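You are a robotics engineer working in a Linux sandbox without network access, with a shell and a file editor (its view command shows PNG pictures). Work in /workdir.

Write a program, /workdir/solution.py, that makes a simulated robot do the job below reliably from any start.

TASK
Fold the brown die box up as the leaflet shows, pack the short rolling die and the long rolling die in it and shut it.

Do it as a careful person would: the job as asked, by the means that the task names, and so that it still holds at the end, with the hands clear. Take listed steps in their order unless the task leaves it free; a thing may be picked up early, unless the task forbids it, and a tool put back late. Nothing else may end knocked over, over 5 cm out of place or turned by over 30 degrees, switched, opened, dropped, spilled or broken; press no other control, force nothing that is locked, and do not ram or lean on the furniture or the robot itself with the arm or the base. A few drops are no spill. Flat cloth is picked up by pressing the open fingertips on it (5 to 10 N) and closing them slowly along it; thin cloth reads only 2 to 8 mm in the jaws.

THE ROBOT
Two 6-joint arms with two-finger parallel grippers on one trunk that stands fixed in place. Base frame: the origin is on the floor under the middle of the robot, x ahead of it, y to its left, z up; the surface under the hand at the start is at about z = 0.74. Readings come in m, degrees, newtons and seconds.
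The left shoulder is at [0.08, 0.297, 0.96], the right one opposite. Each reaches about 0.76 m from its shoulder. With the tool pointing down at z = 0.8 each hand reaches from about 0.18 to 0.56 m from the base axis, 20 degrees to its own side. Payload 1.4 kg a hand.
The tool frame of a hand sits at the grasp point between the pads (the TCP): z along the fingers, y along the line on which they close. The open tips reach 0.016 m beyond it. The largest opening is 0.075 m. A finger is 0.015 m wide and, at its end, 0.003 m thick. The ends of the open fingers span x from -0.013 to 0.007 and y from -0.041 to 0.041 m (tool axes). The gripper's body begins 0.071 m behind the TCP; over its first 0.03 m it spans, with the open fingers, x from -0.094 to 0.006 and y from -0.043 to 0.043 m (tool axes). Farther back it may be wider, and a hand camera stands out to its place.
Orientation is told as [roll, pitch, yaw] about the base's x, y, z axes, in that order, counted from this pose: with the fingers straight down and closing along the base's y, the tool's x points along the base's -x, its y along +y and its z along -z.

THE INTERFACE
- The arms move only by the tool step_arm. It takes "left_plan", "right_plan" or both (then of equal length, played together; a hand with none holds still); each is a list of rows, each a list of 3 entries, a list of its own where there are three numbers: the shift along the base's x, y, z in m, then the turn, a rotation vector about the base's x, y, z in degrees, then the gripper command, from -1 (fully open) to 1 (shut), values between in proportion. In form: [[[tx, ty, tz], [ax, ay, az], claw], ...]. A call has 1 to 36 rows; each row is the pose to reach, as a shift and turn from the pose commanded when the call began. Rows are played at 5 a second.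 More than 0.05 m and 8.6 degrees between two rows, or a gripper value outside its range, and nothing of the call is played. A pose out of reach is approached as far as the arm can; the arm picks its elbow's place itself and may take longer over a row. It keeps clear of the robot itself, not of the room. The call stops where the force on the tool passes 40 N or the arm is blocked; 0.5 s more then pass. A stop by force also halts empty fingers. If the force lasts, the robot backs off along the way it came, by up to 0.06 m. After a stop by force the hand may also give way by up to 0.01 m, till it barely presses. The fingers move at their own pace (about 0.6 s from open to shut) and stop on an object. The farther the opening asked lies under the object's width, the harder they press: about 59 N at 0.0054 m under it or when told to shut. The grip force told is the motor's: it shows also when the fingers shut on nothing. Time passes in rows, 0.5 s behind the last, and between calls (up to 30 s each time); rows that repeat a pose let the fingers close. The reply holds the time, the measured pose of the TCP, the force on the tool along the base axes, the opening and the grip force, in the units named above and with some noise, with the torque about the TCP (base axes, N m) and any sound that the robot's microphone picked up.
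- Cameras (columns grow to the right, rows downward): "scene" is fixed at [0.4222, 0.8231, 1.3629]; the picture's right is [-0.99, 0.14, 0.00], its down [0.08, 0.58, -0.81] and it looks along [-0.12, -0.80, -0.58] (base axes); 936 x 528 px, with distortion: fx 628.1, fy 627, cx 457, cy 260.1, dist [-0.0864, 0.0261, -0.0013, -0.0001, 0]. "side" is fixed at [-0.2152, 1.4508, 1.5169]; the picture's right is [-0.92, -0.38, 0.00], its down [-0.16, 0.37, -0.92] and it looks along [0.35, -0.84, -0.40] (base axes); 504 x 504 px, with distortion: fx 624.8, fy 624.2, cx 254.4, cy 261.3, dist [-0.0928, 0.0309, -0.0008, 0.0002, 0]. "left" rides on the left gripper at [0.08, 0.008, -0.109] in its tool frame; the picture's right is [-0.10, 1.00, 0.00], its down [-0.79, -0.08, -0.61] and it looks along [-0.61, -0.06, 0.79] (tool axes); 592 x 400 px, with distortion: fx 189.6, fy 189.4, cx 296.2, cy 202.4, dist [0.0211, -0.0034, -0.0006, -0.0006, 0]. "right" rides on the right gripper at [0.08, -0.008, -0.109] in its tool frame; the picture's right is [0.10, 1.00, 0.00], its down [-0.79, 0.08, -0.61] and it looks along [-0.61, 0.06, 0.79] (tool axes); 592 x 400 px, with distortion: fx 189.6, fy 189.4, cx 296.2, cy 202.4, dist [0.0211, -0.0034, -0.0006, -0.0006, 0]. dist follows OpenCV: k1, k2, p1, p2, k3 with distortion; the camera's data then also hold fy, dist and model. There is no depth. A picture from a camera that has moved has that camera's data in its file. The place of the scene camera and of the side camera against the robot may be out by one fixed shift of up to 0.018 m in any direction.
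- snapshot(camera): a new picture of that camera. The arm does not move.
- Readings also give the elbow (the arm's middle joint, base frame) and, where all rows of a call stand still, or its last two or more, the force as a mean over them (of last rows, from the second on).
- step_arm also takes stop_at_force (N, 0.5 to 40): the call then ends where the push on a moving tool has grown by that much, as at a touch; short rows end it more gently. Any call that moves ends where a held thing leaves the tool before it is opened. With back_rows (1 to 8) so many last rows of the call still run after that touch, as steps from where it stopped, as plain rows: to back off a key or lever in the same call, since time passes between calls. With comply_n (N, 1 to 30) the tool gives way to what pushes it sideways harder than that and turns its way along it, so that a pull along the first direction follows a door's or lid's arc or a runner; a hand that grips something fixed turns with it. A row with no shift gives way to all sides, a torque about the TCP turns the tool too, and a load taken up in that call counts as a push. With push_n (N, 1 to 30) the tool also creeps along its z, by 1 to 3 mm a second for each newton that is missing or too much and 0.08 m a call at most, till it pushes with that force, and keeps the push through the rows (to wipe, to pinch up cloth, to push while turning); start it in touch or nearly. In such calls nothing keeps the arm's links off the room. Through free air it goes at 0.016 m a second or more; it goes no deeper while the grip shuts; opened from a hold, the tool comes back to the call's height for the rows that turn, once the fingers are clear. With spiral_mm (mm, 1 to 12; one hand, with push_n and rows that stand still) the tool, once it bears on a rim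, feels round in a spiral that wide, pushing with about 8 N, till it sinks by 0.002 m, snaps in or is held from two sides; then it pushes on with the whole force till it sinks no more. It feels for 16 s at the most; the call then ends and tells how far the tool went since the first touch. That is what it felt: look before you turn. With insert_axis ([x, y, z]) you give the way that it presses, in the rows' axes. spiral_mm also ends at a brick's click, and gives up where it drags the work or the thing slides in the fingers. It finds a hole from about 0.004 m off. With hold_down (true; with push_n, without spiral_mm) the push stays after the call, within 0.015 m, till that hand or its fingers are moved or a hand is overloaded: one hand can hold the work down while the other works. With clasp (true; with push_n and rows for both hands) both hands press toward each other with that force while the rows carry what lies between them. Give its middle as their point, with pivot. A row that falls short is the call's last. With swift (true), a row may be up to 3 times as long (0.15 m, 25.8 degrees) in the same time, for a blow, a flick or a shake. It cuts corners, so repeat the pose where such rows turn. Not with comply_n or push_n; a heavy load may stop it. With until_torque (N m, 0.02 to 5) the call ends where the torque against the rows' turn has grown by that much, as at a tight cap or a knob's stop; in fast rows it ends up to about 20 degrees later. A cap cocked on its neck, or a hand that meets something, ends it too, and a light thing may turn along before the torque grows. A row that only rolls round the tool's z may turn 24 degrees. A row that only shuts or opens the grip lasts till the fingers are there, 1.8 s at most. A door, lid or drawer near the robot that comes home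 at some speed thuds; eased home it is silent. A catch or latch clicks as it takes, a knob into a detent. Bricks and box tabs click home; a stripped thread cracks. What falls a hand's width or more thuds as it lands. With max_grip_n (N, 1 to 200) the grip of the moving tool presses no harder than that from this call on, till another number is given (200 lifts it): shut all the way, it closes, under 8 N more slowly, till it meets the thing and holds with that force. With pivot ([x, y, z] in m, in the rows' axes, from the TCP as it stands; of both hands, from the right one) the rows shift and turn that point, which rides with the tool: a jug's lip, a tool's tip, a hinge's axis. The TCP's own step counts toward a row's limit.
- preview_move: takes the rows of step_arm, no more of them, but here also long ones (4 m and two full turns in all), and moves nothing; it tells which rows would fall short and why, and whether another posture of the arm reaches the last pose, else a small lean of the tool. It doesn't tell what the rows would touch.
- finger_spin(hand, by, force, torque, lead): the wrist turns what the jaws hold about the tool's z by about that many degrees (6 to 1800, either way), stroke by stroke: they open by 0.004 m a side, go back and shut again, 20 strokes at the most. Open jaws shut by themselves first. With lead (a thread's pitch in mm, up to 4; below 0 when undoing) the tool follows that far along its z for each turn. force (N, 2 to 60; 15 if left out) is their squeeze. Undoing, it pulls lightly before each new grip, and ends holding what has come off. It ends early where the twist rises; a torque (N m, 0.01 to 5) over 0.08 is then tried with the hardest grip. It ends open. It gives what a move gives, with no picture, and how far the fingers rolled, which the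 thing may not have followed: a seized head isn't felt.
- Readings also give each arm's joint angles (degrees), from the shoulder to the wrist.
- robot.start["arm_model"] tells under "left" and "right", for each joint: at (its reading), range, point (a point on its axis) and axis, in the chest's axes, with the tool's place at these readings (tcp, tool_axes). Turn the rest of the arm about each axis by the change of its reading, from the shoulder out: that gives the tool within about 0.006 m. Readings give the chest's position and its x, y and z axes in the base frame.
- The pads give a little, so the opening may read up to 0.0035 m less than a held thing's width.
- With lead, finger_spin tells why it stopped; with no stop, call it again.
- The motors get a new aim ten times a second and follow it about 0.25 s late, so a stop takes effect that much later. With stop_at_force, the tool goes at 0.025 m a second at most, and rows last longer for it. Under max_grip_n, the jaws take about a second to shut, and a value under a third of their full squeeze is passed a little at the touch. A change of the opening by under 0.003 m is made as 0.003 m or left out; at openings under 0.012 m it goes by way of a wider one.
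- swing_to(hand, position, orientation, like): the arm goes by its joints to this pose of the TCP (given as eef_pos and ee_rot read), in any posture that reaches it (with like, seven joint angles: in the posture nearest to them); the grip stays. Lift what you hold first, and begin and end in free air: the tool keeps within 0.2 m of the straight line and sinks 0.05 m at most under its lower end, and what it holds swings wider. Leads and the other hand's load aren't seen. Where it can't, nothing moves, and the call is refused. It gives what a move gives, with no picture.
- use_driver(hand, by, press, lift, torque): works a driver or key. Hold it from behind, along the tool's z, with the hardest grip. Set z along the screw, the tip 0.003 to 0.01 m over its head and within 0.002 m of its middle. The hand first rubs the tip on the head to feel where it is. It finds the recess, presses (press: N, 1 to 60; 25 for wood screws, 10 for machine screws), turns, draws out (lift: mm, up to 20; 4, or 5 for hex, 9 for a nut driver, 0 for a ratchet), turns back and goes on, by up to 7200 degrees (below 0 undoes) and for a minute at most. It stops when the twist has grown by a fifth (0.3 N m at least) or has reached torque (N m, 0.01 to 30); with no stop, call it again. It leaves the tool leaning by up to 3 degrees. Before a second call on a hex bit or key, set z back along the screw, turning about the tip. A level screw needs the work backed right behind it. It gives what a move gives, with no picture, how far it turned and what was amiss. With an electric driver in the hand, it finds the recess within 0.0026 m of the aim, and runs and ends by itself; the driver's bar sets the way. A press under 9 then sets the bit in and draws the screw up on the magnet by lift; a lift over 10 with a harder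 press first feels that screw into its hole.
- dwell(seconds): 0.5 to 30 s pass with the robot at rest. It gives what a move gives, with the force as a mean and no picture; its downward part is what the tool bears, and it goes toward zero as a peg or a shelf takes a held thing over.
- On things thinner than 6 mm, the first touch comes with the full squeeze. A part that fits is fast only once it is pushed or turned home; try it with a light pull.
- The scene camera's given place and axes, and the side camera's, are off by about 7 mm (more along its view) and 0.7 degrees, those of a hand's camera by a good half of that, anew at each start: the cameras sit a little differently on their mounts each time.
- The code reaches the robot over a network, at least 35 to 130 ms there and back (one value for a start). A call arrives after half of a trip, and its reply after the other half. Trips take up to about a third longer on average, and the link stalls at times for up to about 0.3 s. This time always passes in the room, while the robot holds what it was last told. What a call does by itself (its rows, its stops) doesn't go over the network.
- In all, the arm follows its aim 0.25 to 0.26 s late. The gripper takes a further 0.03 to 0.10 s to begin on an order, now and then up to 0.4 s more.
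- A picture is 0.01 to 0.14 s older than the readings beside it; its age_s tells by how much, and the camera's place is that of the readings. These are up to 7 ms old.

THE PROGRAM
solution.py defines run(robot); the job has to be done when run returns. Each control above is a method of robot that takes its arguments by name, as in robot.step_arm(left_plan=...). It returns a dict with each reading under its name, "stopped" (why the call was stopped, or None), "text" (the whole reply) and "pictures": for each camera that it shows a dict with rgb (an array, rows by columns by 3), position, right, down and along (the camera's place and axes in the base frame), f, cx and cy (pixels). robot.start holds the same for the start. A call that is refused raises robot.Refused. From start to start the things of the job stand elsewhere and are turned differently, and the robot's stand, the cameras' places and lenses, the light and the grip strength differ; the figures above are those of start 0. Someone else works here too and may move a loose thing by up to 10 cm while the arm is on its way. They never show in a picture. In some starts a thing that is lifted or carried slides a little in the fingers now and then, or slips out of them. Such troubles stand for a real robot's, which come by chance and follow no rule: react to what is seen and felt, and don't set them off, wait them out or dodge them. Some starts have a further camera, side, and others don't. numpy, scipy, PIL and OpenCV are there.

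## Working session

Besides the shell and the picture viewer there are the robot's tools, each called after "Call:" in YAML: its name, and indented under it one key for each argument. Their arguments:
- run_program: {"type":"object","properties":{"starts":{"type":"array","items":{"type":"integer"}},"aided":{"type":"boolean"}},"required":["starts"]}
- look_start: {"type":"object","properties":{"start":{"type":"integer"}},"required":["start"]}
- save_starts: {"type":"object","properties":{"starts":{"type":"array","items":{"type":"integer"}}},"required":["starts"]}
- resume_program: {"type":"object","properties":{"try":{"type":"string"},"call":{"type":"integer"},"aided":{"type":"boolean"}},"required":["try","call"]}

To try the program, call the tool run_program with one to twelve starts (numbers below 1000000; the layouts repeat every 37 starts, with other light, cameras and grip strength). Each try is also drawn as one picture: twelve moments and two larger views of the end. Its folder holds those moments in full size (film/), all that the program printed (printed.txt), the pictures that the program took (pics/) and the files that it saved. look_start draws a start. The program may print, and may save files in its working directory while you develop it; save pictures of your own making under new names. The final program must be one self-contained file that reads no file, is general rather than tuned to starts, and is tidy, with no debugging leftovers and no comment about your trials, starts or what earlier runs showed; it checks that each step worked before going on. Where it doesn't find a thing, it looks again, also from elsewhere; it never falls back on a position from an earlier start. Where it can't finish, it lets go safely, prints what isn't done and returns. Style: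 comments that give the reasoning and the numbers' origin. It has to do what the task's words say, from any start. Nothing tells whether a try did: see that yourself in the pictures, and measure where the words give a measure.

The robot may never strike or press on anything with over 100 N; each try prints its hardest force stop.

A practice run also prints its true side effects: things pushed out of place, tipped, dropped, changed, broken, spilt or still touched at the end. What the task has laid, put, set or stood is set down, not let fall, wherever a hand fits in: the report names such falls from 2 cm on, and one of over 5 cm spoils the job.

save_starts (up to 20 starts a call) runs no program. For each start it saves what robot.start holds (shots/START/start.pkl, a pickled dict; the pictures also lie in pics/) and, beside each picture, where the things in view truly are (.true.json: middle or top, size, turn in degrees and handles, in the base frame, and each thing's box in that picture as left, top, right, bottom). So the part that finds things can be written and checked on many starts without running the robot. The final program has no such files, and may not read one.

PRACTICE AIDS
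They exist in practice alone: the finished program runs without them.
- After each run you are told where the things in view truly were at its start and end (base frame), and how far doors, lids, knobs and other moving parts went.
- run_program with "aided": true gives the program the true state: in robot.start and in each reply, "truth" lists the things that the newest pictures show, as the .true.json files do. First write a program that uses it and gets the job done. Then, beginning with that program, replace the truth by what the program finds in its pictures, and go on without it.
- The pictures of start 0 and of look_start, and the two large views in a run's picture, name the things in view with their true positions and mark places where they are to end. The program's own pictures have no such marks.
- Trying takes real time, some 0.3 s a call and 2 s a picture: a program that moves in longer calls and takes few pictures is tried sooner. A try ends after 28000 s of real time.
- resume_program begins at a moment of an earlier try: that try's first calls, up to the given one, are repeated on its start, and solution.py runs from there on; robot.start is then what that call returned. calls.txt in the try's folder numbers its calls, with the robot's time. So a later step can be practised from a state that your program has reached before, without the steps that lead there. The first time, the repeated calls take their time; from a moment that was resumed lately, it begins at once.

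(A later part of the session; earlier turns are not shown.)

Call:
run_program:
  starts: [24,8,21,0,1,2,3,4,5,6,7,31]
  aided: true

```text
start 24: the program ran to its end; ended at 741 s after 314 calls; force stops 0; side effects: die box is still touched; picture: runs/053_start24/film.png
truly, at the start (base frame, m): brown die box middle [0.524, 0.133, 0.741], turned 92.0 degrees; short rolling die middle [0.4, 0.424, 0.748], turned 173.0 degrees; brown die box inside top [0.522, 0.133, 0.743], turned 92.0 degrees; long rolling die middle [0.391, -0.162, 0.748], turned 169.0 degrees; brown die box right lid wing middle [0.358, 0.219, 0.741], turned to 0.0 degrees (shut 90.0, open 0.0); brown die box right back ear middle [0.439, 0.233, 0.741], turned to 0.0 degrees (shut 90.0, open 0.0); brown die box lid middle [0.363, 0.128, 0.741], turned to -0.0 degrees (shut 90.0, open 0.0); brown die box lid flap middle [0.289, 0.126, 0.741], turned to -0.0 degrees (shut 90.0, open 0.0); brown die box right side middle [0.521, 0.236, 0.741], turned to -0.0 degrees (shut 90.0, open 0.0); brown die box back wall middle [0.441, 0.13, 0.741], turned to -0.0 degrees (shut 90.0, open 0.0); brown die box left lid wing middle [0.362, 0.038, 0.741], turned to 0.0 degrees (shut 90.0, open 0.0); brown die box right front ear middle [0.604, 0.238, 0.741], turned to -0.0 degrees (shut 90.0, open 0.0); brown die box left back ear middle [0.444, 0.027, 0.741], turned to 0.0 degrees (shut 90.0, open 0.0); brown die box front wall middle [0.607, 0.135, 0.741], turned to -0.0 degrees (shut 90.0, open 0.0); brown die box left side middle [0.527, 0.029, 0.741], turned to -0.0 degrees (shut 90.0, open 0.0); brown die box wall top middle [0.637, 0.136, 0.741], turned to -0.0 degrees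 (shut 90.0, open 0.0)
truly, at the end (base frame, m): brown die box middle [0.398, 0.001, 0.741], turned 2.0 degrees; short rolling die middle [0.4, 0.424, 0.748], turned 173.0 degrees; brown die box inside top [0.398, 0.003, 0.743], turned 2.0 degrees; long rolling die middle [0.336, -0.412, 0.748], turned 179.0 degrees; brown die box inner wall middle [0.4, -0.063, 0.8], turned to 72.5 degrees (shut 90.0, open 0.0); brown die box back wall middle [0.395, 0.085, 0.742], turned to 0.6 degrees (shut 90.0, open 0.0); brown die box wall top middle [0.401, -0.088, 0.787], turned to 34.4 degrees (shut 90.0, open 0.0); brown die box left front ear middle [0.349, -0.055, 0.772], turned to 88.0 degrees (shut 90.0, open 0.0); brown die box front wall middle [0.4, -0.072, 0.763], turned to 52.2 degrees (shut 90.0, open 0.0); brown die box left side middle [0.318, -0.001, 0.768], turned to 82.6 degrees (shut 90.0, open 0.0); brown die box left back ear middle [0.315, 0.081, 0.768], turned to -0.8 degrees (shut 90.0, open 0.0); brown die box right front ear middle [0.451, -0.051, 0.772], turned to 87.4 degrees (shut 90.0, open 0.0); brown die box right side middle [0.478, 0.004, 0.768], turned to 82.3 degrees (shut 90.0, open 0.0); brown die box right back ear middle [0.476, 0.087, 0.768], turned to -0.6 degrees (shut 90.0, open 0.0); brown die box lid middle [0.393, 0.163, 0.742], turned to -0.6 degrees (shut 90.0, open 0.0); brown die box left lid wing middle [0.302, 0.162, 0.742], turned to 0.0 degrees (shut 90.0, open 0.0)
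truly, parts that move: brown die box right lid wing turns from 90 (shut) to 0 (open) degrees: 0 at the start, 0 to 0 on the way, 0 at the end; brown die box right back ear turns from 90 (shut) to 0 (open) degrees: 0 at the start, -8.8 to 0.3 on the way, -0.6 at the end; brown die box lid turns from 90 (shut) to 0 (open) degrees: -0 at the start, -0.7 to 0.1 on the way, -0.6 at the end; brown die box lid flap turns from 90 (shut) to 0 (open) degrees: -0 at the start, -0 to -0 on the way, -0 at the end; brown die box right side turns from 90 (shut) to 0 (open) degrees: -0 at the start, -0 to 138.9 on the way, 82.3 at the end; brown die box back wall turns from 90 (shut) to 0 (open) degrees: -0 at the start, -0.5 to 0.6 on the way, 0.6 at the end; brown die box left lid wing turns from 90 (shut) to 0 (open) degrees: 0 at the start, 0 to 0.1 on the way, 0 at the end; brown die box right front ear turns from 90 (shut) to 0 (open) degrees: -0 at the start, -8.8 to 152.7 on the way, 87.4 at the end
Could not raise and lock the front wall: the tabs have not clicked home.
Could not raise and lock the front wall: the tabs have not clicked home.
Could not raise and lock the front wall: the tabs have not clicked home.

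start 8: the program ran to its end; ended at 782 s after 331 calls; force stops 0; side effects: die box is still touched; picture: runs/053_start8/film.png
truly, at the start (base frame, m): brown die box middle [0.288, 0.005, 0.741], turned -127.0 degrees; short rolling die middle [0.249, 0.253, 0.748], turned 108.0 degrees; brown die box inside top [0.289, 0.004, 0.743], turned -127.0 degrees; long rolling die middle [0.37, -0.251, 0.748], turned -175.0 degrees; brown die box left front ear middle [0.285, 0.137, 0.741], turned to -0.0 degrees (shut 90.0, open 0.0); brown die box left side middle [0.351, 0.087, 0.741], turned to -0.0 degrees (shut 90.0, open 0.0); brown die box left back ear middle [0.416, 0.036, 0.741], turned to 0.0 degrees (shut 90.0, open 0.0); brown die box right back ear middle [0.291, -0.127, 0.741], turned to 0.0 degrees (shut 90.0, open 0.0); brown die box right lid wing middle [0.363, -0.167, 0.741], turned to 0.0 degrees (shut 90.0, open 0.0); brown die box front wall middle [0.222, 0.055, 0.741], turned to -0.0 degrees (shut 90.0, open 0.0); brown die box wall top middle [0.198, 0.073, 0.741], turned to -0.0 degrees (shut 90.0, open 0.0); brown die box right side middle [0.225, -0.077, 0.741], turned to -0.0 degrees (shut 90.0, open 0.0); brown die box inner wall middle [0.175, 0.091, 0.741], turned to -0.0 degrees (shut 90.0, open 0.0); brown die box back wall middle [0.354, -0.046, 0.741], turned to -0.0 degrees (shut 90.0, open 0.0); brown die box lid middle [0.416, -0.093, 0.741], turned to -0.0 degrees (shut 90.0, open 0.0); brown die box left lid wing middle [0.473, -0.023, 0.741], turned to 0.0 degrees (shut 90.0, open 0.0)
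truly, at the end (base frame, m): brown die box middle [0.388, 0.002, 0.741], turned 0.0 degrees; short rolling die middle [0.346, 0.437, 0.748], turned 179.0 degrees; brown die box inside top [0.388, 0.003, 0.743], turned 0.0 degrees; long rolling die middle [0.339, -0.411, 0.748], turned -180.0 degrees; brown die box inner wall middle [0.388, -0.064, 0.8], turned to 71.4 degrees (shut 90.0, open 0.0); brown die box back wall middle [0.388, 0.085, 0.742], turned to 0.4 degrees (shut 90.0, open 0.0); brown die box wall top middle [0.388, -0.088, 0.787], turned to 33.9 degrees (shut 90.0, open 0.0); brown die box front wall middle [0.388, -0.071, 0.762], turned to 51.8 degrees (shut 90.0, open 0.0); brown die box left front ear middle [0.337, -0.052, 0.772], turned to 87.9 degrees (shut 90.0, open 0.0); brown die box left side middle [0.308, 0.002, 0.768], turned to 82.4 degrees (shut 90.0, open 0.0); brown die box left back ear middle [0.308, 0.084, 0.768], turned to -0.6 degrees (shut 90.0, open 0.0); brown die box right front ear middle [0.439, -0.052, 0.771], turned to 88.5 degrees (shut 90.0, open 0.0); brown die box right side middle [0.468, 0.002, 0.768], turned to 82.8 degrees (shut 90.0, open 0.0); brown die box right back ear middle [0.468, 0.084, 0.768], turned to -0.7 degrees (shut 90.0, open 0.0); brown die box lid middle [0.388, 0.163, 0.742], turned to -0.5 degrees (shut 90.0, open 0.0); brown die box left lid wing middle [0.298, 0.166, 0.742], turned to 0.1 degrees (shut 90.0, open 0.0)
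truly, parts that move: brown die box left front ear turns from 90 (shut) to 0 (open) degrees: -0 at the start, -9.3 to 151 on the way, 87.9 at the end; brown die box left side turns from 90 (shut) to 0 (open) degrees: -0 at the start, -0 to 139.2 on the way, 82.4 at the end; brown die box left back ear turns from 90 (shut) to 0 (open) degrees: 0 at the start, -9.3 to 0.3 on the way, -0.6 at the end; brown die box right back ear turns from 90 (shut) to 0 (open) degrees: 0 at the start, -10.3 to 0.3 on the way, -0.7 at the end; brown die box right lid wing turns from 90 (shut) to 0 (open) degrees: 0 at the start, 0 to 0.4 on the way, 0.4 at the end; brown die box front wall turns from 90 (shut) to 0 (open) degrees: -0 at the start, -0.2 to 92.2 on the way, 51.8 at the end; brown die box wall top turns from 90 (shut) to 0 (open) degrees: -0 at the start, -0 to 59.7 on the way, 33.9 at the end; brown die box right side turns from 90 (shut) to 0 (open) degrees: -0 at the start, -0 to 139.7 on the way, 82.8 at the end
Could not raise and lock the front wall: stopped in row 15 (right hand): the arm was blocked; the commanded pose is now the measured one.
Could not raise and lock the front wall: the tabs have not clicked home.
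Could not raise and lock the front wall: the tabs have not clicked home.

start 21: the program ran to its end; ended at 916 s after 379 calls; force stops 0; side effects: none; picture: runs/053_start21/film.png
truly, at the start (base frame, m): brown die box middle [0.288, -0.021, 0.741], turned -50.0 degrees; short rolling die middle [0.281, 0.254, 0.748], turned 92.0 degrees; brown die box inside top [0.289, -0.02, 0.743], turned -50.0 degrees; long rolling die middle [0.536, -0.045, 0.748], turned 179.0 degrees; brown die box left lid wing middle [0.357, 0.153, 0.741], turned to 0.0 degrees (shut 90.0, open 0.0); brown die box left back ear middle [0.286, 0.111, 0.741], turned to 0.0 degrees (shut 90.0, open 0.0); brown die box lid middle [0.412, 0.082, 0.741], turned to -0.0 degrees (shut 90.0, open 0.0); brown die box lid flap middle [0.469, 0.128, 0.741], turned to -0.0 degrees (shut 90.0, open 0.0); brown die box back wall middle [0.352, 0.032, 0.741], turned to -0.0 degrees (shut 90.0, open 0.0); brown die box left side middle [0.222, 0.059, 0.741], turned to -0.0 degrees (shut 90.0, open 0.0); brown die box right lid wing middle [0.472, 0.013, 0.741], turned to 0.0 degrees (shut 90.0, open 0.0); brown die box right back ear middle [0.417, -0.048, 0.741], turned to 0.0 degrees (shut 90.0, open 0.0); leaflet middle [0.566, -0.369, 0.873], turned -104.0 degrees; brown die box left front ear middle [0.159, 0.006, 0.741], turned to -0.0 degrees (shut 90.0, open 0.0); brown die box right side middle [0.354, -0.1, 0.741], turned to -0.0 degrees (shut 90.0, open 0.0); brown die box front wall middle [0.224, -0.074, 0.741], turned to -0.0 degrees (shut 90.0, open 0.0)
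truly, at the end (base frame, m): brown die box middle [0.391, 0.0, 0.741], turned -2.0 degrees; short rolling die middle [0.371, 0.027, 0.751], turned 180.0 degrees; brown die box inside top [0.391, 0.001, 0.743], turned -2.0 degrees; long rolling die middle [0.404, -0.018, 0.751], turned 179.0 degrees; leaflet middle [0.566, -0.369, 0.873], turned -104.0 degrees; brown die box left back ear middle [0.345, 0.055, 0.768], turned to 89.5 degrees (shut 90.0, open 0.0); brown die box wall top middle [0.389, -0.054, 0.795], turned to 82.9 degrees (shut 90.0, open 0.0); brown die box left front ear middle [0.341, -0.052, 0.768], turned to 89.6 degrees (shut 90.0, open 0.0); brown die box front wall middle [0.389, -0.057, 0.768], turned to 89.5 degrees (shut 90.0, open 0.0); brown die box back wall middle [0.393, 0.057, 0.768], turned to 87.7 degrees (shut 90.0, open 0.0); brown die box inner wall middle [0.389, -0.05, 0.769], turned to 96.3 degrees (shut 90.0, open 0.0); brown die box lid flap middle [0.389, -0.046, 0.771], turned to 86.6 degrees (shut 90.0, open 0.0); brown die box right front ear middle [0.436, -0.055, 0.768], turned to 89.6 degrees (shut 90.0, open 0.0); brown die box right back ear middle [0.44, 0.051, 0.768], turned to 89.5 degrees (shut 90.0, open 0.0); brown die box left lid wing middle [0.319, 0.007, 0.775], turned to 89.2 degrees (shut 90.0, open 0.0); brown die box left side middle [0.314, 0.002, 0.768], turned to 89.5 degrees (shut 90.0, open 0.0)
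truly, parts that move: brown die box left lid wing turns from 90 (shut) to 0 (open) degrees: 0 at the start, 0 to 150.8 on the way, 89.2 at the end; brown die box left back ear turns from 90 (shut) to 0 (open) degrees: 0 at the start, -8.5 to 153.9 on the way, 89.5 at the end; brown die box lid turns from 90 (shut) to 0 (open) degrees: -0 at the start, -0.9 to 93.1 on the way, 93.1 at the end; brown die box lid flap turns from 90 (shut) to 0 (open) degrees: -0 at the start, -14.5 to 117.8 on the way, 86.6 at the end; brown die box back wall turns from 90 (shut) to 0 (open) degrees: -0 at the start, -0.5 to 90.5 on the way, 87.7 at the end; brown die box left side turns from 90 (shut) to 0 (open) degrees: -0 at the start, -0 to 138.8 on the way, 89.5 at the end; brown die box right lid wing turns from 90 (shut) to 0 (open) degrees: 0 at the start, 0 to 152.6 on the way, 90.5 at the end; brown die box right back ear turns from 90 (shut) to 0 (open) degrees: 0 at the start, -9 to 151.3 on the way, 89.5 at the end

start 0: the program ran to its end; ended at 353 s after 173 calls; force stops 0; side effects: none; picture: runs/053_start0/film.png
truly, at the start (base frame, m): brown die box middle [0.365, 0.113, 0.741], turned -54.0 degrees; short rolling die middle [0.38, 0.362, 0.748], turned 167.0 degrees; brown die box inside top [0.366, 0.114, 0.743], turned -54.0 degrees; long rolling die middle [0.387, -0.211, 0.748], turned 27.0 degrees; brown die box inner wall middle [0.249, 0.029, 0.741], turned to -0.0 degrees (shut 90.0, open 0.0); brown die box right front ear middle [0.358, -0.019, 0.741], turned to -0.0 degrees (shut 90.0, open 0.0); brown die box wall top middle [0.273, 0.047, 0.741], turned to -0.0 degrees (shut 90.0, open 0.0); brown die box left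 side middle [0.305, 0.197, 0.741], turned to -0.0 degrees (shut 90.0, open 0.0); brown die box left back ear middle [0.372, 0.245, 0.741], turned to 0.0 degrees (shut 90.0, open 0.0); brown die box front wall middle [0.297, 0.064, 0.741], turned to -0.0 degrees (shut 90.0, open 0.0); brown die box left front ear middle [0.238, 0.148, 0.741], turned to -0.0 degrees (shut 90.0, open 0.0); brown die box left lid wing middle [0.445, 0.283, 0.741], turned to 0.0 degrees (shut 90.0, open 0.0); brown die box right side middle [0.425, 0.029, 0.741], turned to -0.0 degrees (shut 90.0, open 0.0); brown die box back wall middle [0.432, 0.162, 0.741], turned to -0.0 degrees (shut 90.0, open 0.0); brown die box lid middle [0.496, 0.207, 0.741], turned to -0.0 degrees (shut 90.0, open 0.0); brown die box right back ear middle [0.492, 0.078, 0.741], turned to 0.0 degrees (shut 90.0, open 0.0)
truly, at the end (base frame, m): brown die box middle [0.379, 0.016, 0.741], turned -18.0 degrees; short rolling die middle [0.342, 0.432, 0.748], turned -180.0 degrees; brown die box inside top [0.379, 0.018, 0.743], turned -18.0 degrees; long rolling die middle [0.341, -0.419, 0.748], turned 0.0 degrees; brown die box left lid wing middle [0.342, 0.2, 0.742], turned to 0.1 degrees (shut 90.0, open 0.0); brown die box lid flap middle [0.45, 0.24, 0.742], turned to -0.0 degrees (shut 90.0, open 0.0); brown die box left back ear middle [0.327, 0.119, 0.768], turned to -1.0 degrees (shut 90.0, open 0.0); brown die box lid middle [0.428, 0.17, 0.742], turned to -0.1 degrees (shut 90.0, open 0.0); brown die box inner wall middle [0.335, -0.12, 0.742], turned to 0.0 degrees (shut 90.0, open 0.0); brown die box wall top middle [0.344, -0.091, 0.742], turned to 0.0 degrees (shut 90.0, open 0.0); brown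 die box back wall middle [0.404, 0.096, 0.742], turned to 0.1 degrees (shut 90.0, open 0.0); brown die box left side middle [0.303, 0.041, 0.768], turned to 82.3 degrees (shut 90.0, open 0.0); brown die box left front ear middle [0.277, -0.038, 0.768], turned to -1.0 degrees (shut 90.0, open 0.0); brown die box front wall middle [0.354, -0.063, 0.742], turned to 0.1 degrees (shut 90.0, open 0.0); brown die box right lid wing middle [0.515, 0.145, 0.742], turned to 0.0 degrees (shut 90.0, open 0.0); brown die box right front ear middle [0.413, -0.049, 0.773], turned to 91.8 degrees (shut 90.0, open 0.0)
truly, parts that move: brown die box inner wall turns from 90 (shut) to 0 (open) degrees: -0 at the start, -0 to -0 on the way, 0 at the end; brown die box right front ear turns from 90 (shut) to 0 (open) degrees: -0 at the start, -10 to 156.9 on the way, 91.8 at the end; brown die box wall top turns from 90 (shut) to 0 (open) degrees: -0 at the start, -0 to -0 on the way, 0 at the end; brown die box left side turns from 90 (shut) to 0 (open) degrees: -0 at the start, -0 to 139.8 on the way, 82.3 at the end; brown die box left back ear turns from 90 (shut) to 0 (open) degrees: 0 at the start, -10.6 to 0.1 on the way, -1 at the end; brown die box front wall turns from 90 (shut) to 0 (open) degrees: -0 at the start, -0 to 0.1 on the way, 0.1 at the end; brown die box left front ear turns from 90 (shut) to 0 (open) degrees: -0 at the start, -10.6 to 0.3 on the way, -1 at the end; brown die box left lid wing turns from 90 (shut) to 0 (open) degrees: 0 at the start, 0 to 0.1 on the way, 0.1 at the end
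Could not fold in the near front ear: the left hand does not reach [460.   6. 841.].
Could not fold in the near front ear: the left hand does not reach [460.   6. 841.].
Could not fold in the near front ear: the left hand does not reach [460.   6. 841.].

start 1: the program ran to its end; ended at 676 s after 293 calls; force stops 0; side effects: die box front is still touched; die box roll is still touched; die box inner is still touched; picture: runs/053_start1/film.png
truly, at the start (base frame, m): brown die box middle [0.426, 0.063, 0.741], turned -83.0 degrees; short rolling die middle [0.319, 0.271, 0.748], turned -156.0 degrees; brown die box inside top [0.428, 0.063, 0.743], turned -83.0 degrees; long rolling die middle [0.503, -0.161, 0.748], turned -57.0 degrees; brown die box left front ear middle [0.332, 0.155, 0.741], turned to -0.0 degrees (shut 90.0, open 0.0); brown die box left side middle [0.414, 0.165, 0.741], turned to -0.0 degrees (shut 90.0, open 0.0); brown die box left back ear middle [0.496, 0.175, 0.741], turned to 0.0 degrees (shut 90.0, open 0.0); brown die box front wall middle [0.344, 0.053, 0.741], turned to -0.0 degrees (shut 90.0, open 0.0); brown die box wall top middle [0.314, 0.049, 0.741], turned to -0.0 degrees (shut 90.0, open 0.0); brown die box inner wall middle [0.285, 0.045, 0.741], turned to -0.0 degrees (shut 90.0, open 0.0); brown die box back wall middle [0.509, 0.073, 0.741], turned to -0.0 degrees (shut 90.0, open 0.0); brown die box left lid wing middle [0.578, 0.173, 0.741], turned to 0.0 degrees (shut 90.0, open 0.0); brown die box right front ear middle [0.357, -0.05, 0.741], turned to -0.0 degrees (shut 90.0, open 0.0); brown die box right side middle [0.439, -0.04, 0.741], turned to -0.0 degrees (shut 90.0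, open 0.0); brown die box lid middle [0.586, 0.082, 0.741], turned to -0.0 degrees (shut 90.0, open 0.0); brown die box right back ear middle [0.521, -0.029, 0.741], turned to 0.0 degrees (shut 90.0, open 0.0)
truly, at the end (base frame, m): brown die box middle [0.376, 0.01, 0.741], turned -1.0 degrees; short rolling die middle [0.345, 0.436, 0.748], turned -180.0 degrees; brown die box inside top [0.376, 0.012, 0.743], turned -1.0 degrees; long rolling die middle [0.339, -0.412, 0.748], turned 0.0 degrees; brown die box wall top middle [0.375, -0.046, 0.797], turned to 39.8 degrees (shut 90.0, open 0.0); brown die box inner wall middle [0.375, -0.025, 0.782], turned to 93.9 degrees (shut 90.0, open 0.0); brown die box front wall middle [0.375, -0.048, 0.768], turned to 88.1 degrees (shut 90.0, open 0.0); brown die box back wall middle [0.376, 0.093, 0.741], turned to 0.0 degrees (shut 90.0, open 0.0); brown die box left front ear middle [0.325, -0.043, 0.771], turned to 89.3 degrees (shut 90.0, open 0.0); brown die box right front ear middle [0.425, -0.044, 0.771], turned to 89.3 degrees (shut 90.0, open 0.0); brown die box left back ear middle [0.297, 0.093, 0.768], turned to -0.7 degrees (shut 90.0, open 0.0); brown die box left side middle [0.297, 0.011, 0.768], turned to 84.4 degrees (shut 90.0, open 0.0); brown die box right back ear middle [0.456, 0.092, 0.768], turned to -0.8 degrees (shut 90.0, open 0.0); brown die box right side middle [0.455, 0.009, 0.768], turned to 84.4 degrees (shut 90.0, open 0.0); brown die box lid middle [0.377, 0.171, 0.742], turned to 0.1 degrees (shut 90.0, open 0.0); brown die box left lid wing middle [0.286, 0.175, 0.742], turned to 0.2 degrees (shut 90.0, open 0.0)
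truly, parts that move: brown die box left front ear turns from 90 (shut) to 0 (open) degrees: -0 at the start, -7.6 to 150.6 on the way, 89.3 at the end; brown die box left side turns from 90 (shut) to 0 (open) degrees: -0 at the start, -0 to 138.4 on the way, 84.4 at the end; brown die box left back ear turns from 90 (shut) to 0 (open) degrees: 0 at the start, -7.6 to 0.1 on the way, -0.7 at the end; brown die box front wall turns from 90 (shut) to 0 (open) degrees: -0 at the start, -0.2 to 91.1 on the way, 88.1 at the end; brown die box wall top turns from 90 (shut) to 0 (open) degrees: -0 at the start, -0 to 60.5 on the way, 39.8 at the end; brown die box inner wall turns from 90 (shut) to 0 (open) degrees: -0 at the start, -0.9 to 123.7 on the way, 93.9 at the end; brown die box back wall turns from 90 (shut) to 0 (open) degrees: -0 at the start, -0.4 to 0.6 on the way, 0 at the end; brown die box left lid wing turns from 90 (shut) to 0 (open) degrees: 0 at the start, 0 to 0.2 on the way, 0.2 at the end
Could not raise and lock the front wall: the tabs have not clicked home.
Could not raise and lock the front wall: stopped in row 15 (right hand): the arm was blocked; the commanded pose is now the measured one.
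Could not raise and lock the front wall: stopped in row 15 (right hand): the arm was blocked (hand on something outside); the commanded pose is now the measured one.

start 2: the program ran to its end; ended at 957 s after 396 calls; force stops 1, the hardest at 40 N; side effects: none; picture: runs/053_start2/film.png
truly, at the start (base frame, m): brown die box middle [0.383, -0.035, 0.741], turned -72.0 degrees; short rolling die middle [0.318, 0.147, 0.748], turned 87.0 degrees; brown die box inside top [0.384, -0.034, 0.743], turned -72.0 degrees; long rolling die middle [0.467, -0.251, 0.748], turned 87.0 degrees; brown die box left side middle [0.351, 0.063, 0.741], turned to -0.0 degrees (shut 90.0, open 0.0); brown die box left front ear middle [0.273, 0.038, 0.741], turned to -0.0 degrees (shut 90.0, open 0.0); brown die box left back ear middle [0.43, 0.089, 0.741], turned to 0.0 degrees (shut 90.0, open 0.0); brown die box front wall middle [0.303, -0.06, 0.741], turned to -0.0 degrees (shut 90.0, open 0.0); brown die box wall top middle [0.275, -0.069, 0.741], turned to -0.0 degrees (shut 90.0, open 0.0); brown die box back wall middle [0.462, -0.009, 0.741], turned to -0.0 degrees (shut 90.0, open 0.0); brown die box left lid wing middle [0.511, 0.102, 0.741], turned to 0.0 degrees (shut 90.0, open 0.0); brown die box inner wall middle [0.247, -0.078, 0.741], turned to -0.0 degrees (shut 90.0, open 0.0); brown die box lid middle [0.536, 0.015, 0.741], turned to -0.0 degrees (shut 90.0, open 0.0); brown die box right side middle [0.414, -0.133, 0.741], turned to -0.0 degrees (shut 90.0, open 0.0); brown die box right front ear middle [0.336, -0.158, 0.741], turned to -0.0 degrees (shut 90.0, open 0.0); brown die box right back ear middle [0.493, -0.108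, 0.741], turned to 0.0 degrees (shut 90.0, open 0.0)
truly, at the end (base frame, m): brown die box middle [0.394, -0.001, 0.741], turned -2.0 degrees; short rolling die middle [0.373, 0.025, 0.751], turned 179.0 degrees; brown die box inside top [0.394, 0.001, 0.743], turned -2.0 degrees; long rolling die middle [0.402, -0.016, 0.751], turned -1.0 degrees; brown die box left back ear middle [0.349, 0.054, 0.768], turned to 89.5 degrees (shut 90.0, open 0.0); brown die box wall top middle [0.392, -0.054, 0.795], turned to 82.5 degrees (shut 90.0, open 0.0); brown die box left front ear middle [0.345, -0.052, 0.768], turned to 89.6 degrees (shut 90.0, open 0.0); brown die box back wall middle [0.397, 0.057, 0.768], turned to 87.6 degrees (shut 90.0, open 0.0); brown die box front wall middle [0.392, -0.058, 0.768], turned to 89.5 degrees (shut 90.0, open 0.0); brown die box inner wall middle [0.393, -0.05, 0.769], turned to 96.7 degrees (shut 90.0, open 0.0); brown die box lid flap middle [0.393, -0.046, 0.772], turned to 87.0 degrees (shut 90.0, open 0.0); brown die box right front ear middle [0.44, -0.056, 0.768], turned to 89.6 degrees (shut 90.0, open 0.0); brown die box right back ear middle [0.444, 0.051, 0.768], turned to 89.5 degrees (shut 90.0, open 0.0); brown die box left lid wing middle [0.323, 0.006, 0.775], turned to 89.7 degrees (shut 90.0, open 0.0); brown die box left side middle [0.318, 0.002, 0.768], turned to 89.4 degrees (shut 90.0, open 0.0); brown die box lid middle [0.395, 0.006, 0.794], turned to 92.7 degrees (shut 90.0, open 0.0)
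truly, parts that move: brown die box left side turns from 90 (shut) to 0 (open) degrees: -0 at the start, -0 to 138.3 on the way, 89.4 at the end; brown die box left front ear turns from 90 (shut) to 0 (open) degrees: -0 at the start, -7.6 to 152.9 on the way, 89.6 at the end; brown die box left back ear turns from 90 (shut) to 0 (open) degrees: 0 at the start, -7.6 to 154.1 on the way, 89.5 at the end; brown die box front wall turns from 90 (shut) to 0 (open) degrees: -0 at the start, -0.1 to 90.5 on the way, 89.5 at the end; brown die box wall top turns from 90 (shut) to 0 (open) degrees: -0 at the start, -0 to 106.3 on the way, 82.5 at the end; brown die box back wall turns from 90 (shut) to 0 (open) degrees: -0 at the start, -0.5 to 90.5 on the way, 87.6 at the end; brown die box left lid wing turns from 90 (shut) to 0 (open) degrees: 0 at the start, 0 to 151.7 on the way, 89.7 at the end; brown die box inner wall turns from 90 (shut) to 0 (open) degrees: -0 at the start, -4.4 to 110.5 on the way, 96.7 at the end
Could not fold up the second side: stopped in row 10 (right hand): the force on the tool passed its limit at 40 N (the readings are from after the stop); the commanded pose is now the measured one.

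start 3: the program ran to its end; ended at 898 s after 375 calls; force stops 0; side effects: none; picture: runs/053_start3/film.png
truly, at the start (base frame, m): brown die box middle [0.458, 0.133, 0.741], turned -43.0 degrees; short rolling die middle [0.306, 0.316, 0.748], turned -47.0 degrees; brown die box inside top [0.459, 0.135, 0.743], turned -43.0 degrees; long rolling die middle [0.295, -0.331, 0.748], turned -56.0 degrees; brown die box inner wall middle [0.36, 0.029, 0.741], turned to -0.0 degrees (shut 90.0, open 0.0); brown die box left side middle [0.382, 0.204, 0.741], turned to -0.0 degrees (shut 90.0, open 0.0); brown die box left front ear middle [0.326, 0.143, 0.741], turned to -0.0 degrees (shut 90.0, open 0.0); brown die box wall top middle [0.381, 0.051, 0.741], turned to -0.0 degrees (shut 90.0, open 0.0); brown die box left back ear middle [0.439, 0.264, 0.741], turned to 0.0 degrees (shut 90.0, open 0.0); brown die box front wall middle [0.401, 0.072, 0.741], turned to -0.0 degrees (shut 90.0, open 0.0); brown die box right front ear middle [0.477, 0.003, 0.741], turned to -0.0 degrees (shut 90.0, open 0.0); brown die box left lid wing middle [0.503, 0.315, 0.741], turned to 0.0 degrees (shut 90.0, open 0.0); brown die box back wall middle [0.514, 0.194, 0.741], turned to -0.0 degrees (shut 90.0, open 0.0); brown die box lid middle [0.568, 0.251, 0.741], turned to -0.0 degrees (shut 90.0, open 0.0); brown die box right side middle [0.533, 0.063, 0.741], turned to -0.0 degrees (shut 90.0, open 0.0); brown die box right back ear middle [0.589, 0.124, 0.741], turned to 0.0 degrees (shut 90.0, open 0.0)
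truly, at the end (base frame, m): brown die box middle [0.389, 0.003, 0.741], turned -2.0 degrees; short rolling die middle [0.366, 0.032, 0.751], turned -1.0 degrees; brown die box inside top [0.389, 0.005, 0.743], turned -2.0 degrees; long rolling die middle [0.399, -0.011, 0.751], turned -1.0 degrees; leaflet middle [0.609, -0.327, 0.873], turned -109.0 degrees; brown die box wall top middle [0.388, -0.051, 0.795], turned to 84.7 degrees (shut 90.0, open 0.0); brown die box left front ear middle [0.341, -0.049, 0.768], turned to 89.6 degrees (shut 90.0, open 0.0); brown die box left back ear middle [0.344, 0.058, 0.768], turned to 89.5 degrees (shut 90.0, open 0.0); brown die box front wall middle [0.388, -0.054, 0.768], turned to 89.5 degrees (shut 90.0, open 0.0); brown die box back wall middle [0.391, 0.061, 0.768], turned to 87.7 degrees (shut 90.0, open 0.0); brown die box inner wall middle [0.388, -0.047, 0.769], turned to 94.5 degrees (shut 90.0, open 0.0); brown die box lid flap middle [0.388, -0.042, 0.77], turned to 86.0 degrees (shut 90.0, open 0.0); brown die box right front ear middle [0.435, -0.052, 0.768], turned to 89.6 degrees (shut 90.0, open 0.0); brown die box right back ear middle [0.438, 0.055, 0.768], turned to 89.5 degrees (shut 90.0, open 0.0); brown die box left lid wing middle [0.317, 0.01, 0.774], turned to 89.6 degrees (shut 90.0, open 0.0); brown die box lid middle [0.39, 0.01, 0.793], turned to 93.8 degrees (shut 90.0, open 0.0)
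truly, parts that move: brown die box inner wall turns from 90 (shut) to 0 (open) degrees: -0 at the start, -5 to 107.9 on the way, 94.5 at the end; brown die box left side turns from 90 (shut) to 0 (open) degrees: -0 at the start, -0 to 139 on the way, 89.6 at the end; brown die box left front ear turns from 90 (shut) to 0 (open) degrees: -0 at the start, -8.9 to 155.8 on the way, 89.6 at the end; brown die box wall top turns from 90 (shut) to 0 (open) degrees: -0 at the start, -0 to 104.6 on the way, 84.7 at the end; brown die box left back ear turns from 90 (shut) to 0 (open) degrees: 0 at the start, -8.9 to 151.7 on the way, 89.5 at the end; brown die box front wall turns from 90 (shut) to 0 (open) degrees: -0 at the start, -0.2 to 90.4 on the way, 89.5 at the end; brown die box right front ear turns from 90 (shut) to 0 (open) degrees: -0 at the start, -9.6 to 155.2 on the way, 89.6 at the end; brown die box left lid wing turns from 90 (shut) to 0 (open) degrees: 0 at the start, 0 to 151.3 on the way, 89.6 at the end

start 4: the program ran to its end; ended at 907 s after 374 calls; force stops 0; side effects: none; picture: runs/053_start4/film.png
truly, at the start (base frame, m): brown die box middle [0.367, -0.043, 0.741], turned -117.0 degrees; short rolling die middle [0.282, 0.232, 0.748], turned 52.0 degrees; brown die box inside top [0.368, -0.044, 0.743], turned -117.0 degrees; long rolling die middle [0.25, -0.248, 0.748], turned -69.0 degrees; brown die box left front ear middle [0.34, 0.086, 0.741], turned to -0.0 degrees (shut 90.0, open 0.0); brown die box right back ear middle [0.394, -0.172, 0.741], turned to 0.0 degrees (shut 90.0, open 0.0); brown die box right side middle [0.32, -0.135, 0.741], turned to -0.0 degrees (shut 90.0, open 0.0);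 brown die box right lid wing middle [0.472, -0.198, 0.741], turned to 0.0 degrees (shut 90.0, open 0.0); brown die box wall top middle [0.266, 0.008, 0.741], turned to -0.0 degrees (shut 90.0, open 0.0); brown die box inner wall middle [0.24, 0.021, 0.741], turned to -0.0 degrees (shut 90.0, open 0.0); brown die box left side middle [0.413, 0.049, 0.741], turned to -0.0 degrees (shut 90.0, open 0.0); brown die box front wall middle [0.293, -0.006, 0.741], turned to -0.0 degrees (shut 90.0, open 0.0); brown die box right front ear middle [0.247, -0.098, 0.741], turned to -0.0 degrees (shut 90.0, open 0.0); brown die box back wall middle [0.441, -0.081, 0.741], turned to -0.0 degrees (shut 90.0, open 0.0); brown die box lid middle [0.511, -0.116, 0.741], turned to -0.0 degrees (shut 90.0, open 0.0); brown die box left back ear middle [0.487, 0.011, 0.741], turned to 0.0 degrees (shut 90.0, open 0.0)
truly, at the end (base frame, m): brown die box middle [0.39, -0.002, 0.741], turned -2.0 degrees; short rolling die middle [0.369, 0.027, 0.751], turned -1.0 degrees; brown die box inside top [0.39, 0.0, 0.743], turned -2.0 degrees; long rolling die middle [0.406, -0.017, 0.751], turned -3.0 degrees; brown die box wall top middle [0.388, -0.055, 0.795], turned to 83.3 degrees (shut 90.0, open 0.0); brown die box left front ear middle [0.341, -0.054, 0.768], turned to 89.6 degrees (shut 90.0, open 0.0); brown die box left back ear middle [0.344, 0.053, 0.768], turned to 89.5 degrees (shut 90.0, open 0.0); brown die box front wall middle [0.388, -0.059, 0.768], turned to 89.5 degrees (shut 90.0, open 0.0); brown die box back wall middle [0.391, 0.056, 0.768], turned to 87.7 degrees (shut 90.0, open 0.0); brown die box inner wall middle [0.388, -0.052, 0.769], turned to 95.9 degrees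 (shut 90.0, open 0.0); brown die box lid flap middle [0.388, -0.047, 0.77], turned to 85.9 degrees (shut 90.0, open 0.0); brown die box right front ear middle [0.436, -0.057, 0.768], turned to 89.6 degrees (shut 90.0, open 0.0); brown die box right back ear middle [0.439, 0.05, 0.768], turned to 89.5 degrees (shut 90.0, open 0.0); brown die box left lid wing middle [0.318, 0.005, 0.774], turned to 89.5 degrees (shut 90.0, open 0.0); brown die box lid middle [0.39, 0.005, 0.793], turned to 93.9 degrees (shut 90.0, open 0.0); brown die box left side middle [0.313, 0.0, 0.768], turned to 89.6 degrees (shut 90.0, open 0.0)
truly, parts that move: brown die box left front ear turns from 90 (shut) to 0 (open) degrees: -0 at the start, -7.4 to 154.5 on the way, 89.6 at the end; brown die box right back ear turns from 90 (shut) to 0 (open) degrees: 0 at the start, -11.7 to 151.2 on the way, 89.5 at the end; brown die box right side turns from 90 (shut) to 0 (open) degrees: -0 at the start, -0 to 140.3 on the way, 89.5 at the end; brown die box right lid wing turns from 90 (shut) to 0 (open) degrees: 0 at the start, 0 to 152.9 on the way, 90.7 at the end; brown die box wall top turns from 90 (shut) to 0 (open) degrees: -0 at the start, -0 to 111.9 on the way, 83.3 at the end; brown die box inner wall turns from 90 (shut) to 0 (open) degrees: -0 at the start, -3.5 to 110.9 on the way, 95.9 at the end; brown die box left side turns from 90 (shut) to 0 (open) degrees: -0 at the start, -0 to 138.3 on the way, 89.6 at the end; brown die box front wall turns from 90 (shut) to 0 (open) degrees: -0 at the start, -0.1 to 90.9 on the way, 89.5 at the end

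start 5: the program ran to its end; ended at 764 s after 323 calls; force stops 0; side effects: die box is still touched; picture: runs/053_start5/film.png
truly, at the start (base frame, m): brown die box middle [0.402, -0.012, 0.741], turned 156.0 degrees; short rolling die middle [0.33, 0.218, 0.748], turned -132.0 degrees; brown die box inside top [0.401, -0.013, 0.743], turned 156.0 degrees; long rolling die middle [0.344, -0.31, 0.748], turned 36.0 degrees; brown die box right front ear middle [0.341, 0.106, 0.741], turned to -0.0 degrees (shut 90.0, open 0.0); brown die box right side middle [0.308, 0.03, 0.741], turned to -0.0 degrees (shut 90.0, open 0.0); brown die box front wall middle [0.436, 0.064, 0.741], turned to -0.0 degrees (shut 90.0, open 0.0); brown die box wall top middle [0.448, 0.092, 0.741], turned to -0.0 degrees (shut 90.0, open 0.0); brown die box inner wall middle [0.46, 0.119, 0.741], turned to -0.0 degrees (shut 90.0, open 0.0); brown die box right back ear middle [0.274, -0.045, 0.741], turned to 0.0 degrees (shut 90.0, open 0.0); brown die box back wall middle [0.368, -0.088, 0.741], turned to -0.0 degrees (shut 90.0, open 0.0); brown die box right lid wing middle [0.252, -0.124, 0.741], turned to 0.0 degrees (shut 90.0, open 0.0); brown die box left front ear middle [0.53, 0.022, 0.741], turned to -0.0 degrees (shut 90.0, open 0.0); brown die box lid middle [0.336, -0.159, 0.741], turned to -0.0 degrees (shut 90.0, open 0.0); brown die box left side middle [0.496, -0.054, 0.741], turned to -0.0 degrees (shut 90.0, open 0.0); brown die box lid flap middle [0.306, -0.226, 0.741], turned to -0.0 degrees (shut 90.0, open 0.0)
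truly, at the end (base frame, m): brown die box middle [0.398, 0.009, 0.741], turned 3.0 degrees; short rolling die middle [0.346, 0.434, 0.748], turned -180.0 degrees; brown die box inside top [0.398, 0.011, 0.743], turned 3.0 degrees; long rolling die middle [0.341, -0.411, 0.748], turned 0.0 degrees; brown die box inner wall middle [0.401, -0.056, 0.799], turned to 76.5 degrees (shut 90.0, open 0.0); brown die box back wall middle [0.393, 0.092, 0.742], turned to 0.6 degrees (shut 90.0, open 0.0); brown die box wall top middle [0.403, -0.08, 0.787], turned to 31.9 degrees (shut 90.0, open 0.0); brown die box left front ear middle [0.35, -0.048, 0.772], turned to 87.1 degrees (shut 90.0, open 0.0); brown die box front wall middle [0.402, -0.064, 0.763], turned to 51.9 degrees (shut 90.0, open 0.0); brown die box left back ear middle [0.313, 0.087, 0.768], turned to -0.8 degrees (shut 90.0, open 0.0); brown die box left side middle [0.318, 0.005, 0.768], turned to 82.4 degrees (shut 90.0, open 0.0); brown die box right front ear middle [0.451, -0.042, 0.771], turned to 87.3 degrees (shut 90.0, open 0.0); brown die box right back ear middle [0.473, 0.096, 0.768], turned to -0.6 degrees (shut 90.0, open 0.0); brown die box right side middle [0.478, 0.014, 0.768], turned to 82.8 degrees (shut 90.0, open 0.0); brown die box lid middle [0.389, 0.17, 0.742], turned to -0.6 degrees (shut 90.0, open 0.0); brown die box left lid wing middle [0.298, 0.168, 0.742], turned to 0.2 degrees (shut 90.0, open 0.0)
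truly, parts that move: brown die box right front ear turns from 90 (shut) to 0 (open) degrees: -0 at the start, -10.6 to 152.8 on the way, 87.3 at the end; brown die box right side turns from 90 (shut) to 0 (open) degrees: -0 at the start, -0 to 139.8 on the way, 82.8 at the end; brown die box front wall turns from 90 (shut) to 0 (open) degrees: -0 at the start, -0.2 to 90.8 on the way, 51.9 at the end; brown die box wall top turns from 90 (shut) to 0 (open) degrees: -0 at the start, -0 to 60.9 on the way, 31.9 at the end; brown die box inner wall turns from 90 (shut) to 0 (open) degrees: -0 at the start, -1.5 to 134.9 on the way, 76.5 at the end; brown die box right back ear turns from 90 (shut) to 0 (open) degrees: 0 at the start, -10.5 to 0.1 on the way, -0.6 at the end; brown die box back wall turns from 90 (shut) to 0 (open) degrees: -0 at the start, -0.2 to 1.5 on the way, 0.6 at the end; brown die box right lid wing turns from 90 (shut) to 0 (open) degrees: 0 at the start, 0 to 0.1 on the way, 0.1 at the end
Could not raise and lock the front wall: the tabs have not clicked home.
Could not raise and lock the front wall: the tabs have not clicked home.
Could not raise and lock the front wall: the tabs have not clicked home.

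start 6: the program ran to its end; ended at 496 s after 219 calls; force stops 0; side effects: die box is still touched; picture: runs/053_start6/film.png
truly, at the start (base frame, m): brown die box middle [0.493, 0.129, 0.741], turned -37.0 degrees; short rolling die middle [0.63, 0.411, 0.748], turned 35.0 degrees; brown die box inside top [0.494, 0.13, 0.743], turned -37.0 degrees; long rolling die middle [0.581, -0.168, 0.748], turned 84.0 degrees; brown die box left lid wing middle [0.52, 0.314, 0.741], turned to 0.0 degrees (shut 90.0, open 0.0); brown die box left back ear middle [0.461, 0.257, 0.741], turned to 0.0 degrees (shut 90.0, open 0.0)
truly, at the end (base frame, m): brown die box middle [0.389, 0.007, 0.741], turned 0.0 degrees; short rolling die middle [0.392, 0.433, 0.748], turned 0.0 degrees; brown die box inside top [0.389, 0.009, 0.743], turned 0.0 degrees; long rolling die middle [0.399, -0.419, 0.748], turned 180.0 degrees; brown die box back wall middle [0.39, 0.09, 0.741], turned to 0.2 degrees (shut 90.0, open 0.0); brown die box left back ear middle [0.309, 0.09, 0.767], turned to -0.9 degrees (shut 90.0, open 0.0); brown die box left side middle [0.309, 0.007, 0.768], turned to 81.4 degrees (shut 90.0, open 0.0); brown die box right back ear middle [0.472, 0.089, 0.767], turned to -0.8 degrees (shut 90.0, open 0.0); brown die box right side middle [0.471, 0.007, 0.768], turned to 79.2 degrees (shut 90.0, open 0.0); brown die box right front ear middle [0.442, -0.048, 0.773], turned to 87.3 degrees (shut 90.0, open 0.0); brown die box lid middle [0.39, 0.168, 0.742], turned to -0.0 degrees (shut 90.0, open 0.0); brown die box front wall middle [0.389, -0.076, 0.742], turned to 0.3 degrees (shut 90.0, open 0.0); brown die box wall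 top middle [0.389, -0.106, 0.742], turned to 0.0 degrees (shut 90.0, open 0.0); brown die box left front ear middle [0.308, -0.075, 0.768], turned to -0.9 degrees (shut 90.0, open 0.0); brown die box inner wall middle [0.389, -0.136, 0.742], turned to -0.0 degrees (shut 90.0, open 0.0); brown die box left lid wing middle [0.299, 0.171, 0.742], turned to 0.1 degrees (shut 90.0, open 0.0)
truly, parts that move: brown die box left lid wing turns from 90 (shut) to 0 (open) degrees: 0 at the start, 0 to 0.1 on the way, 0.1 at the end; brown die box left back ear turns from 90 (shut) to 0 (open) degrees: 0 at the start, -8.7 to 0.2 on the way, -0.9 at the end; brown die box left side turns from 90 (shut) to 0 (open) degrees: -0 at the start, -0 to 138.9 on the way, 81.4 at the end; brown die box left front ear turns from 90 (shut) to 0 (open) degrees: -0 at the start, -8.7 to 0.2 on the way, -0.9 at the end; brown die box back wall turns from 90 (shut) to 0 (open) degrees: -0 at the start, -0.6 to 0.3 on the way, 0.2 at the end; brown die box lid turns from 90 (shut) to 0 (open) degrees: -0 at the start, -0.1 to 0.2 on the way, -0 at the end; brown die box front wall turns from 90 (shut) to 0 (open) degrees: -0 at the start, -0.1 to 1 on the way, 0.3 at the end; brown die box wall top turns from 90 (shut) to 0 (open) degrees: -0 at the start, -0 to -0 on the way, 0 at the end
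Could not fold in the near front ear: the right hand does not reach [228. -89. 759.].
Could not fold in the near front ear: the right hand does not reach [230. -91. 759.].
Could not fold in the near front ear: the right hand does not reach [231. -92. 759.].

start 7: the program ran to its end; ended at 917 s after 391 calls; force stops 0; side effects: none; picture: runs/053_start7/film.png
truly, at the start (base frame, m): brown die box middle [0.375, 0.032, 0.741], turned 165.0 degrees; short rolling die middle [0.38, 0.254, 0.748], turned -65.0 degrees; brown die box inside top [0.375, 0.03, 0.743], turned 165.0 degrees; long rolling die middle [0.515, -0.336, 0.748], turned -129.0 degrees; brown die box right front ear middle [0.296, 0.138, 0.741], turned to -0.0 degrees (shut 90.0, open 0.0); brown die box right side middle [0.275, 0.058, 0.741], turned to -0.0 degrees (shut 90.0, open 0.0); brown die box front wall middle [0.396, 0.113, 0.741], turned to -0.0 degrees (shut 90.0, open 0.0); brown die box wall top middle [0.404, 0.141, 0.741], turned to -0.0 degrees (shut 90.0, open 0.0); brown die box inner wall middle [0.411, 0.17, 0.741], turned to -0.0 degrees (shut 90.0, open 0.0); brown die box right back ear middle [0.255, -0.022, 0.741], turned to 0.0 degrees (shut 90.0, open 0.0); brown die box back wall middle [0.354, -0.049, 0.741], turned to -0.0 degrees (shut 90.0, open 0.0); brown die box left front ear middle [0.496, 0.086, 0.741], turned to -0.0 degrees (shut 90.0, open 0.0); brown die box left side middle [0.475, 0.006, 0.741], turned to -0.0 degrees (shut 90.0, open 0.0); brown die box right lid wing middle [0.246, -0.104, 0.741], turned to 0.0 degrees (shut 90.0, open 0.0); brown die box left back ear middle [0.454, -0.074, 0.741], turned to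 0.0 degrees (shut 90.0, open 0.0); brown die box lid middle [0.334, -0.124, 0.741], turned to -0.0 degrees (shut 90.0, open 0.0)
truly, at the end (base frame, m): brown die box middle [0.387, -0.026, 0.741], turned 0.0 degrees; short rolling die middle [0.363, 0.001, 0.751], turned 4.0 degrees; brown die box inside top [0.387, -0.024, 0.743], turned 0.0 degrees; long rolling die middle [0.405, -0.039, 0.751], turned -180.0 degrees; brown die box wall top middle [0.387, -0.079, 0.795], turned to 81.4 degrees (shut 90.0, open 0.0); brown die box left front ear middle [0.339, -0.079, 0.768], turned to 89.6 degrees (shut 90.0, open 0.0); brown die box front wall middle [0.387, -0.082, 0.768], turned to 89.5 degrees (shut 90.0, open 0.0); brown die box inner wall middle [0.387, -0.075, 0.769], turned to 97.7 degrees (shut 90.0, open 0.0); brown die box lid flap middle [0.387, -0.071, 0.773], turned to 87.4 degrees (shut 90.0, open 0.0); brown die box right front ear middle [0.434, -0.079, 0.768], turned to 89.6 degrees (shut 90.0, open 0.0); brown die box left side middle [0.31, -0.025, 0.768], turned to 89.4 degrees (shut 90.0, open 0.0); brown die box left lid wing middle [0.315, -0.021, 0.776], turned to 89.4 degrees (shut 90.0, open 0.0); brown die box left back ear middle [0.34, 0.028, 0.768], turned to 89.5 degrees (shut 90.0, open 0.0); brown die box back wall middle [0.388, 0.032, 0.768], turned to 87.6 degrees (shut 90.0, open 0.0); brown die box lid middle [0.387, -0.018, 0.794], turned to 92.3 degrees (shut 90.0, open 0.0); brown die box right back ear middle [0.435, 0.028, 0.768], turned to 89.5 degrees (shut 90.0, open 0.0)
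truly, parts that move: brown die box right front ear turns from 90 (shut) to 0 (open) degrees: -0 at the start, -12.1 to 157 on the way, 89.6 at the end; brown die box right side turns from 90 (shut) to 0 (open) degrees: -0 at the start, -0 to 140.5 on the way, 89.2 at the end; brown die box front wall turns from 90 (shut) to 0 (open) degrees: -0 at the start, -0 to 90.5 on the way, 89.5 at the end; brown die box wall top turns from 90 (shut) to 0 (open) degrees: -0 at the start, -0 to 97.7 on the way, 81.4 at the end; brown die box inner wall turns from 90 (shut) to 0 (open) degrees: -0 at the start, -2.6 to 107.7 on the way, 97.7 at the end; brown die box right back ear turns from 90 (shut) to 0 (open) degrees: 0 at the start, -12.1 to 153.2 on the way, 89.5 at the end; brown die box back wall turns from 90 (shut) to 0 (open) degrees: -0 at the start, -0.6 to 90.5 on the way, 87.6 at the end; brown die box left front ear turns from 90 (shut) to 0 (open) degrees: -0 at the start, -9.3 to 154.9 on the way, 89.6 at the end
Could not move the short die aside: the left hand holds 0.0 mm, not 28.

start 31: the program ran to its end; ended at 780 s after 320 calls; force stops 0; side effects: die box front is still touched; die box inner is still touched; picture: runs/053_start31/film.png
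truly, at the start (base frame, m): brown die box middle [0.363, 0.276, 0.741], turned 3.0 degrees; short rolling die middle [0.205, 0.41, 0.748], turned -43.0 degrees; brown die box inside top [0.363, 0.277, 0.743], turned 3.0 degrees; long rolling die middle [0.33, -0.037, 0.748], turned 23.0 degrees; brown die box inner wall middle [0.37, 0.133, 0.741], turned to -0.0 degrees (shut 90.0, open 0.0); brown die box left front ear middle [0.264, 0.188, 0.741], turned to -0.0 degrees (shut 90.0, open 0.0); brown die box wall top middle [0.369, 0.163, 0.741], turned to -0.0 degrees (shut 90.0, open 0.0); brown die box left back ear middle [0.256, 0.353, 0.741], turned to 0.0 degrees (shut 90.0, open 0.0); brown die box left side middle [0.26, 0.27, 0.741], turned to -0.0 degrees (shut 90.0, open 0.0); brown die box front wall middle [0.367, 0.192, 0.741], turned to -0.0 degrees (shut 90.0, open 0.0); brown die box back wall middle [0.359, 0.359, 0.741], turned to -0.0 degrees (shut 90.0, open 0.0); brown die box left lid wing middle [0.264, 0.435, 0.741], turned to 0.0 degrees (shut 90.0, open 0.0); brown die box lid middle [0.355, 0.437, 0.741], turned to -0.0 degrees (shut 90.0, open 0.0); brown die box right back ear middle [0.462, 0.363, 0.741], turned to 0.0 degrees (shut 90.0, open 0.0); brown die box right side middle [0.466, 0.281, 0.741], turned to -0.0 degrees (shut 90.0, open 0.0); brown die box right front ear middle [0.47, 0.198, 0.741], turned to -0.0 degrees (shut 90.0, open 0.0)
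truly, at the end (base frame, m): brown die box middle [0.388, 0.001, 0.741], turned 5.0 degrees; short rolling die middle [0.351, 0.149, 0.751], turned -1.0 degrees; brown die box inside top [0.388, 0.003, 0.743], turned 5.0 degrees; long rolling die middle [0.536, -0.284, 0.748], turned -1.0 degrees; brown die box inner wall middle [0.392, -0.049, 0.769], turned to 96.5 degrees (shut 90.0, open 0.0); brown die box front wall middle [0.393, -0.055, 0.768], turned to 90.0 degrees (shut 90.0, open 0.0); brown die box wall top middle [0.393, -0.052, 0.795], turned to 84.0 degrees (shut 90.0, open 0.0); brown die box left front ear middle [0.345, -0.056, 0.768], turned to 89.6 degrees (shut 90.0, open 0.0); brown die box right front ear middle [0.44, -0.048, 0.768], turned to 89.6 degrees (shut 90.0, open 0.0); brown die box left side middle [0.312, -0.005, 0.768], turned to 89.1 degrees (shut 90.0, open 0.0); brown die box right side middle [0.465, 0.007, 0.768], turned to 89.6 degrees (shut 90.0, open 0.0); brown die box left back ear middle [0.336, 0.05, 0.768], turned to 90.6 degrees (shut 90.0, open 0.0); brown die box right back ear middle [0.431, 0.059, 0.768], turned to 88.7 degrees (shut 90.0, open 0.0); brown die box back wall middle [0.381, 0.084, 0.741], turned to -0.0 degrees (shut 90.0, open 0.0); brown die box lid middle [0.375, 0.162, 0.741], turned to 0.0 degrees (shut 90.0, open 0.0); brown die box left lid wing middle [0.284, 0.157, 0.742], turned to 0.4 degrees (shut 90.0, open 0.0)
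truly, parts that move: brown die box inner wall turns from 90 (shut) to 0 (open) degrees: -0 at the start, -7.8 to 106 on the way, 96.5 at the end; brown die box left front ear turns from 90 (shut) to 0 (open) degrees: -0 at the start, -10.5 to 153.6 on the way, 89.6 at the end; brown die box wall top turns from 90 (shut) to 0 (open) degrees: -0 at the start, -0 to 107.9 on the way, 84 at the end; brown die box left back ear turns from 90 (shut) to 0 (open) degrees: 0 at the start, -10.4 to 154.2 on the way, 90.6 at the end; brown die box left side turns from 90 (shut) to 0 (open) degrees: -0 at the start, -0 to 139.7 on the way, 89.1 at the end; brown die box front wall turns from 90 (shut) to 0 (open) degrees: -0 at the start, -0.2 to 90.9 on the way, 90 at the end; brown die box back wall turns from 90 (shut) to 0 (open) degrees: -0 at the start, -10.7 to 0.2 on the way, -0 at the end; brown die box left lid wing turns from 90 (shut) to 0 (open) degrees: 0 at the start, 0 to 0.7 on the way, 0.4 at the end
Could not raise the back wall: the back wall stands at only -2 degrees.
While backing off: the left hand does not reach [ 356.  286. 1025.]
Could not raise the back wall: the back wall stands at only -2 degrees.
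While backing off: the left hand does not reach [ 357.  283. 1019.]
Could not raise the back wall: the back wall stands at only -2 degrees.
While backing off: the left hand does not reach [ 357.  284. 1017.]
```

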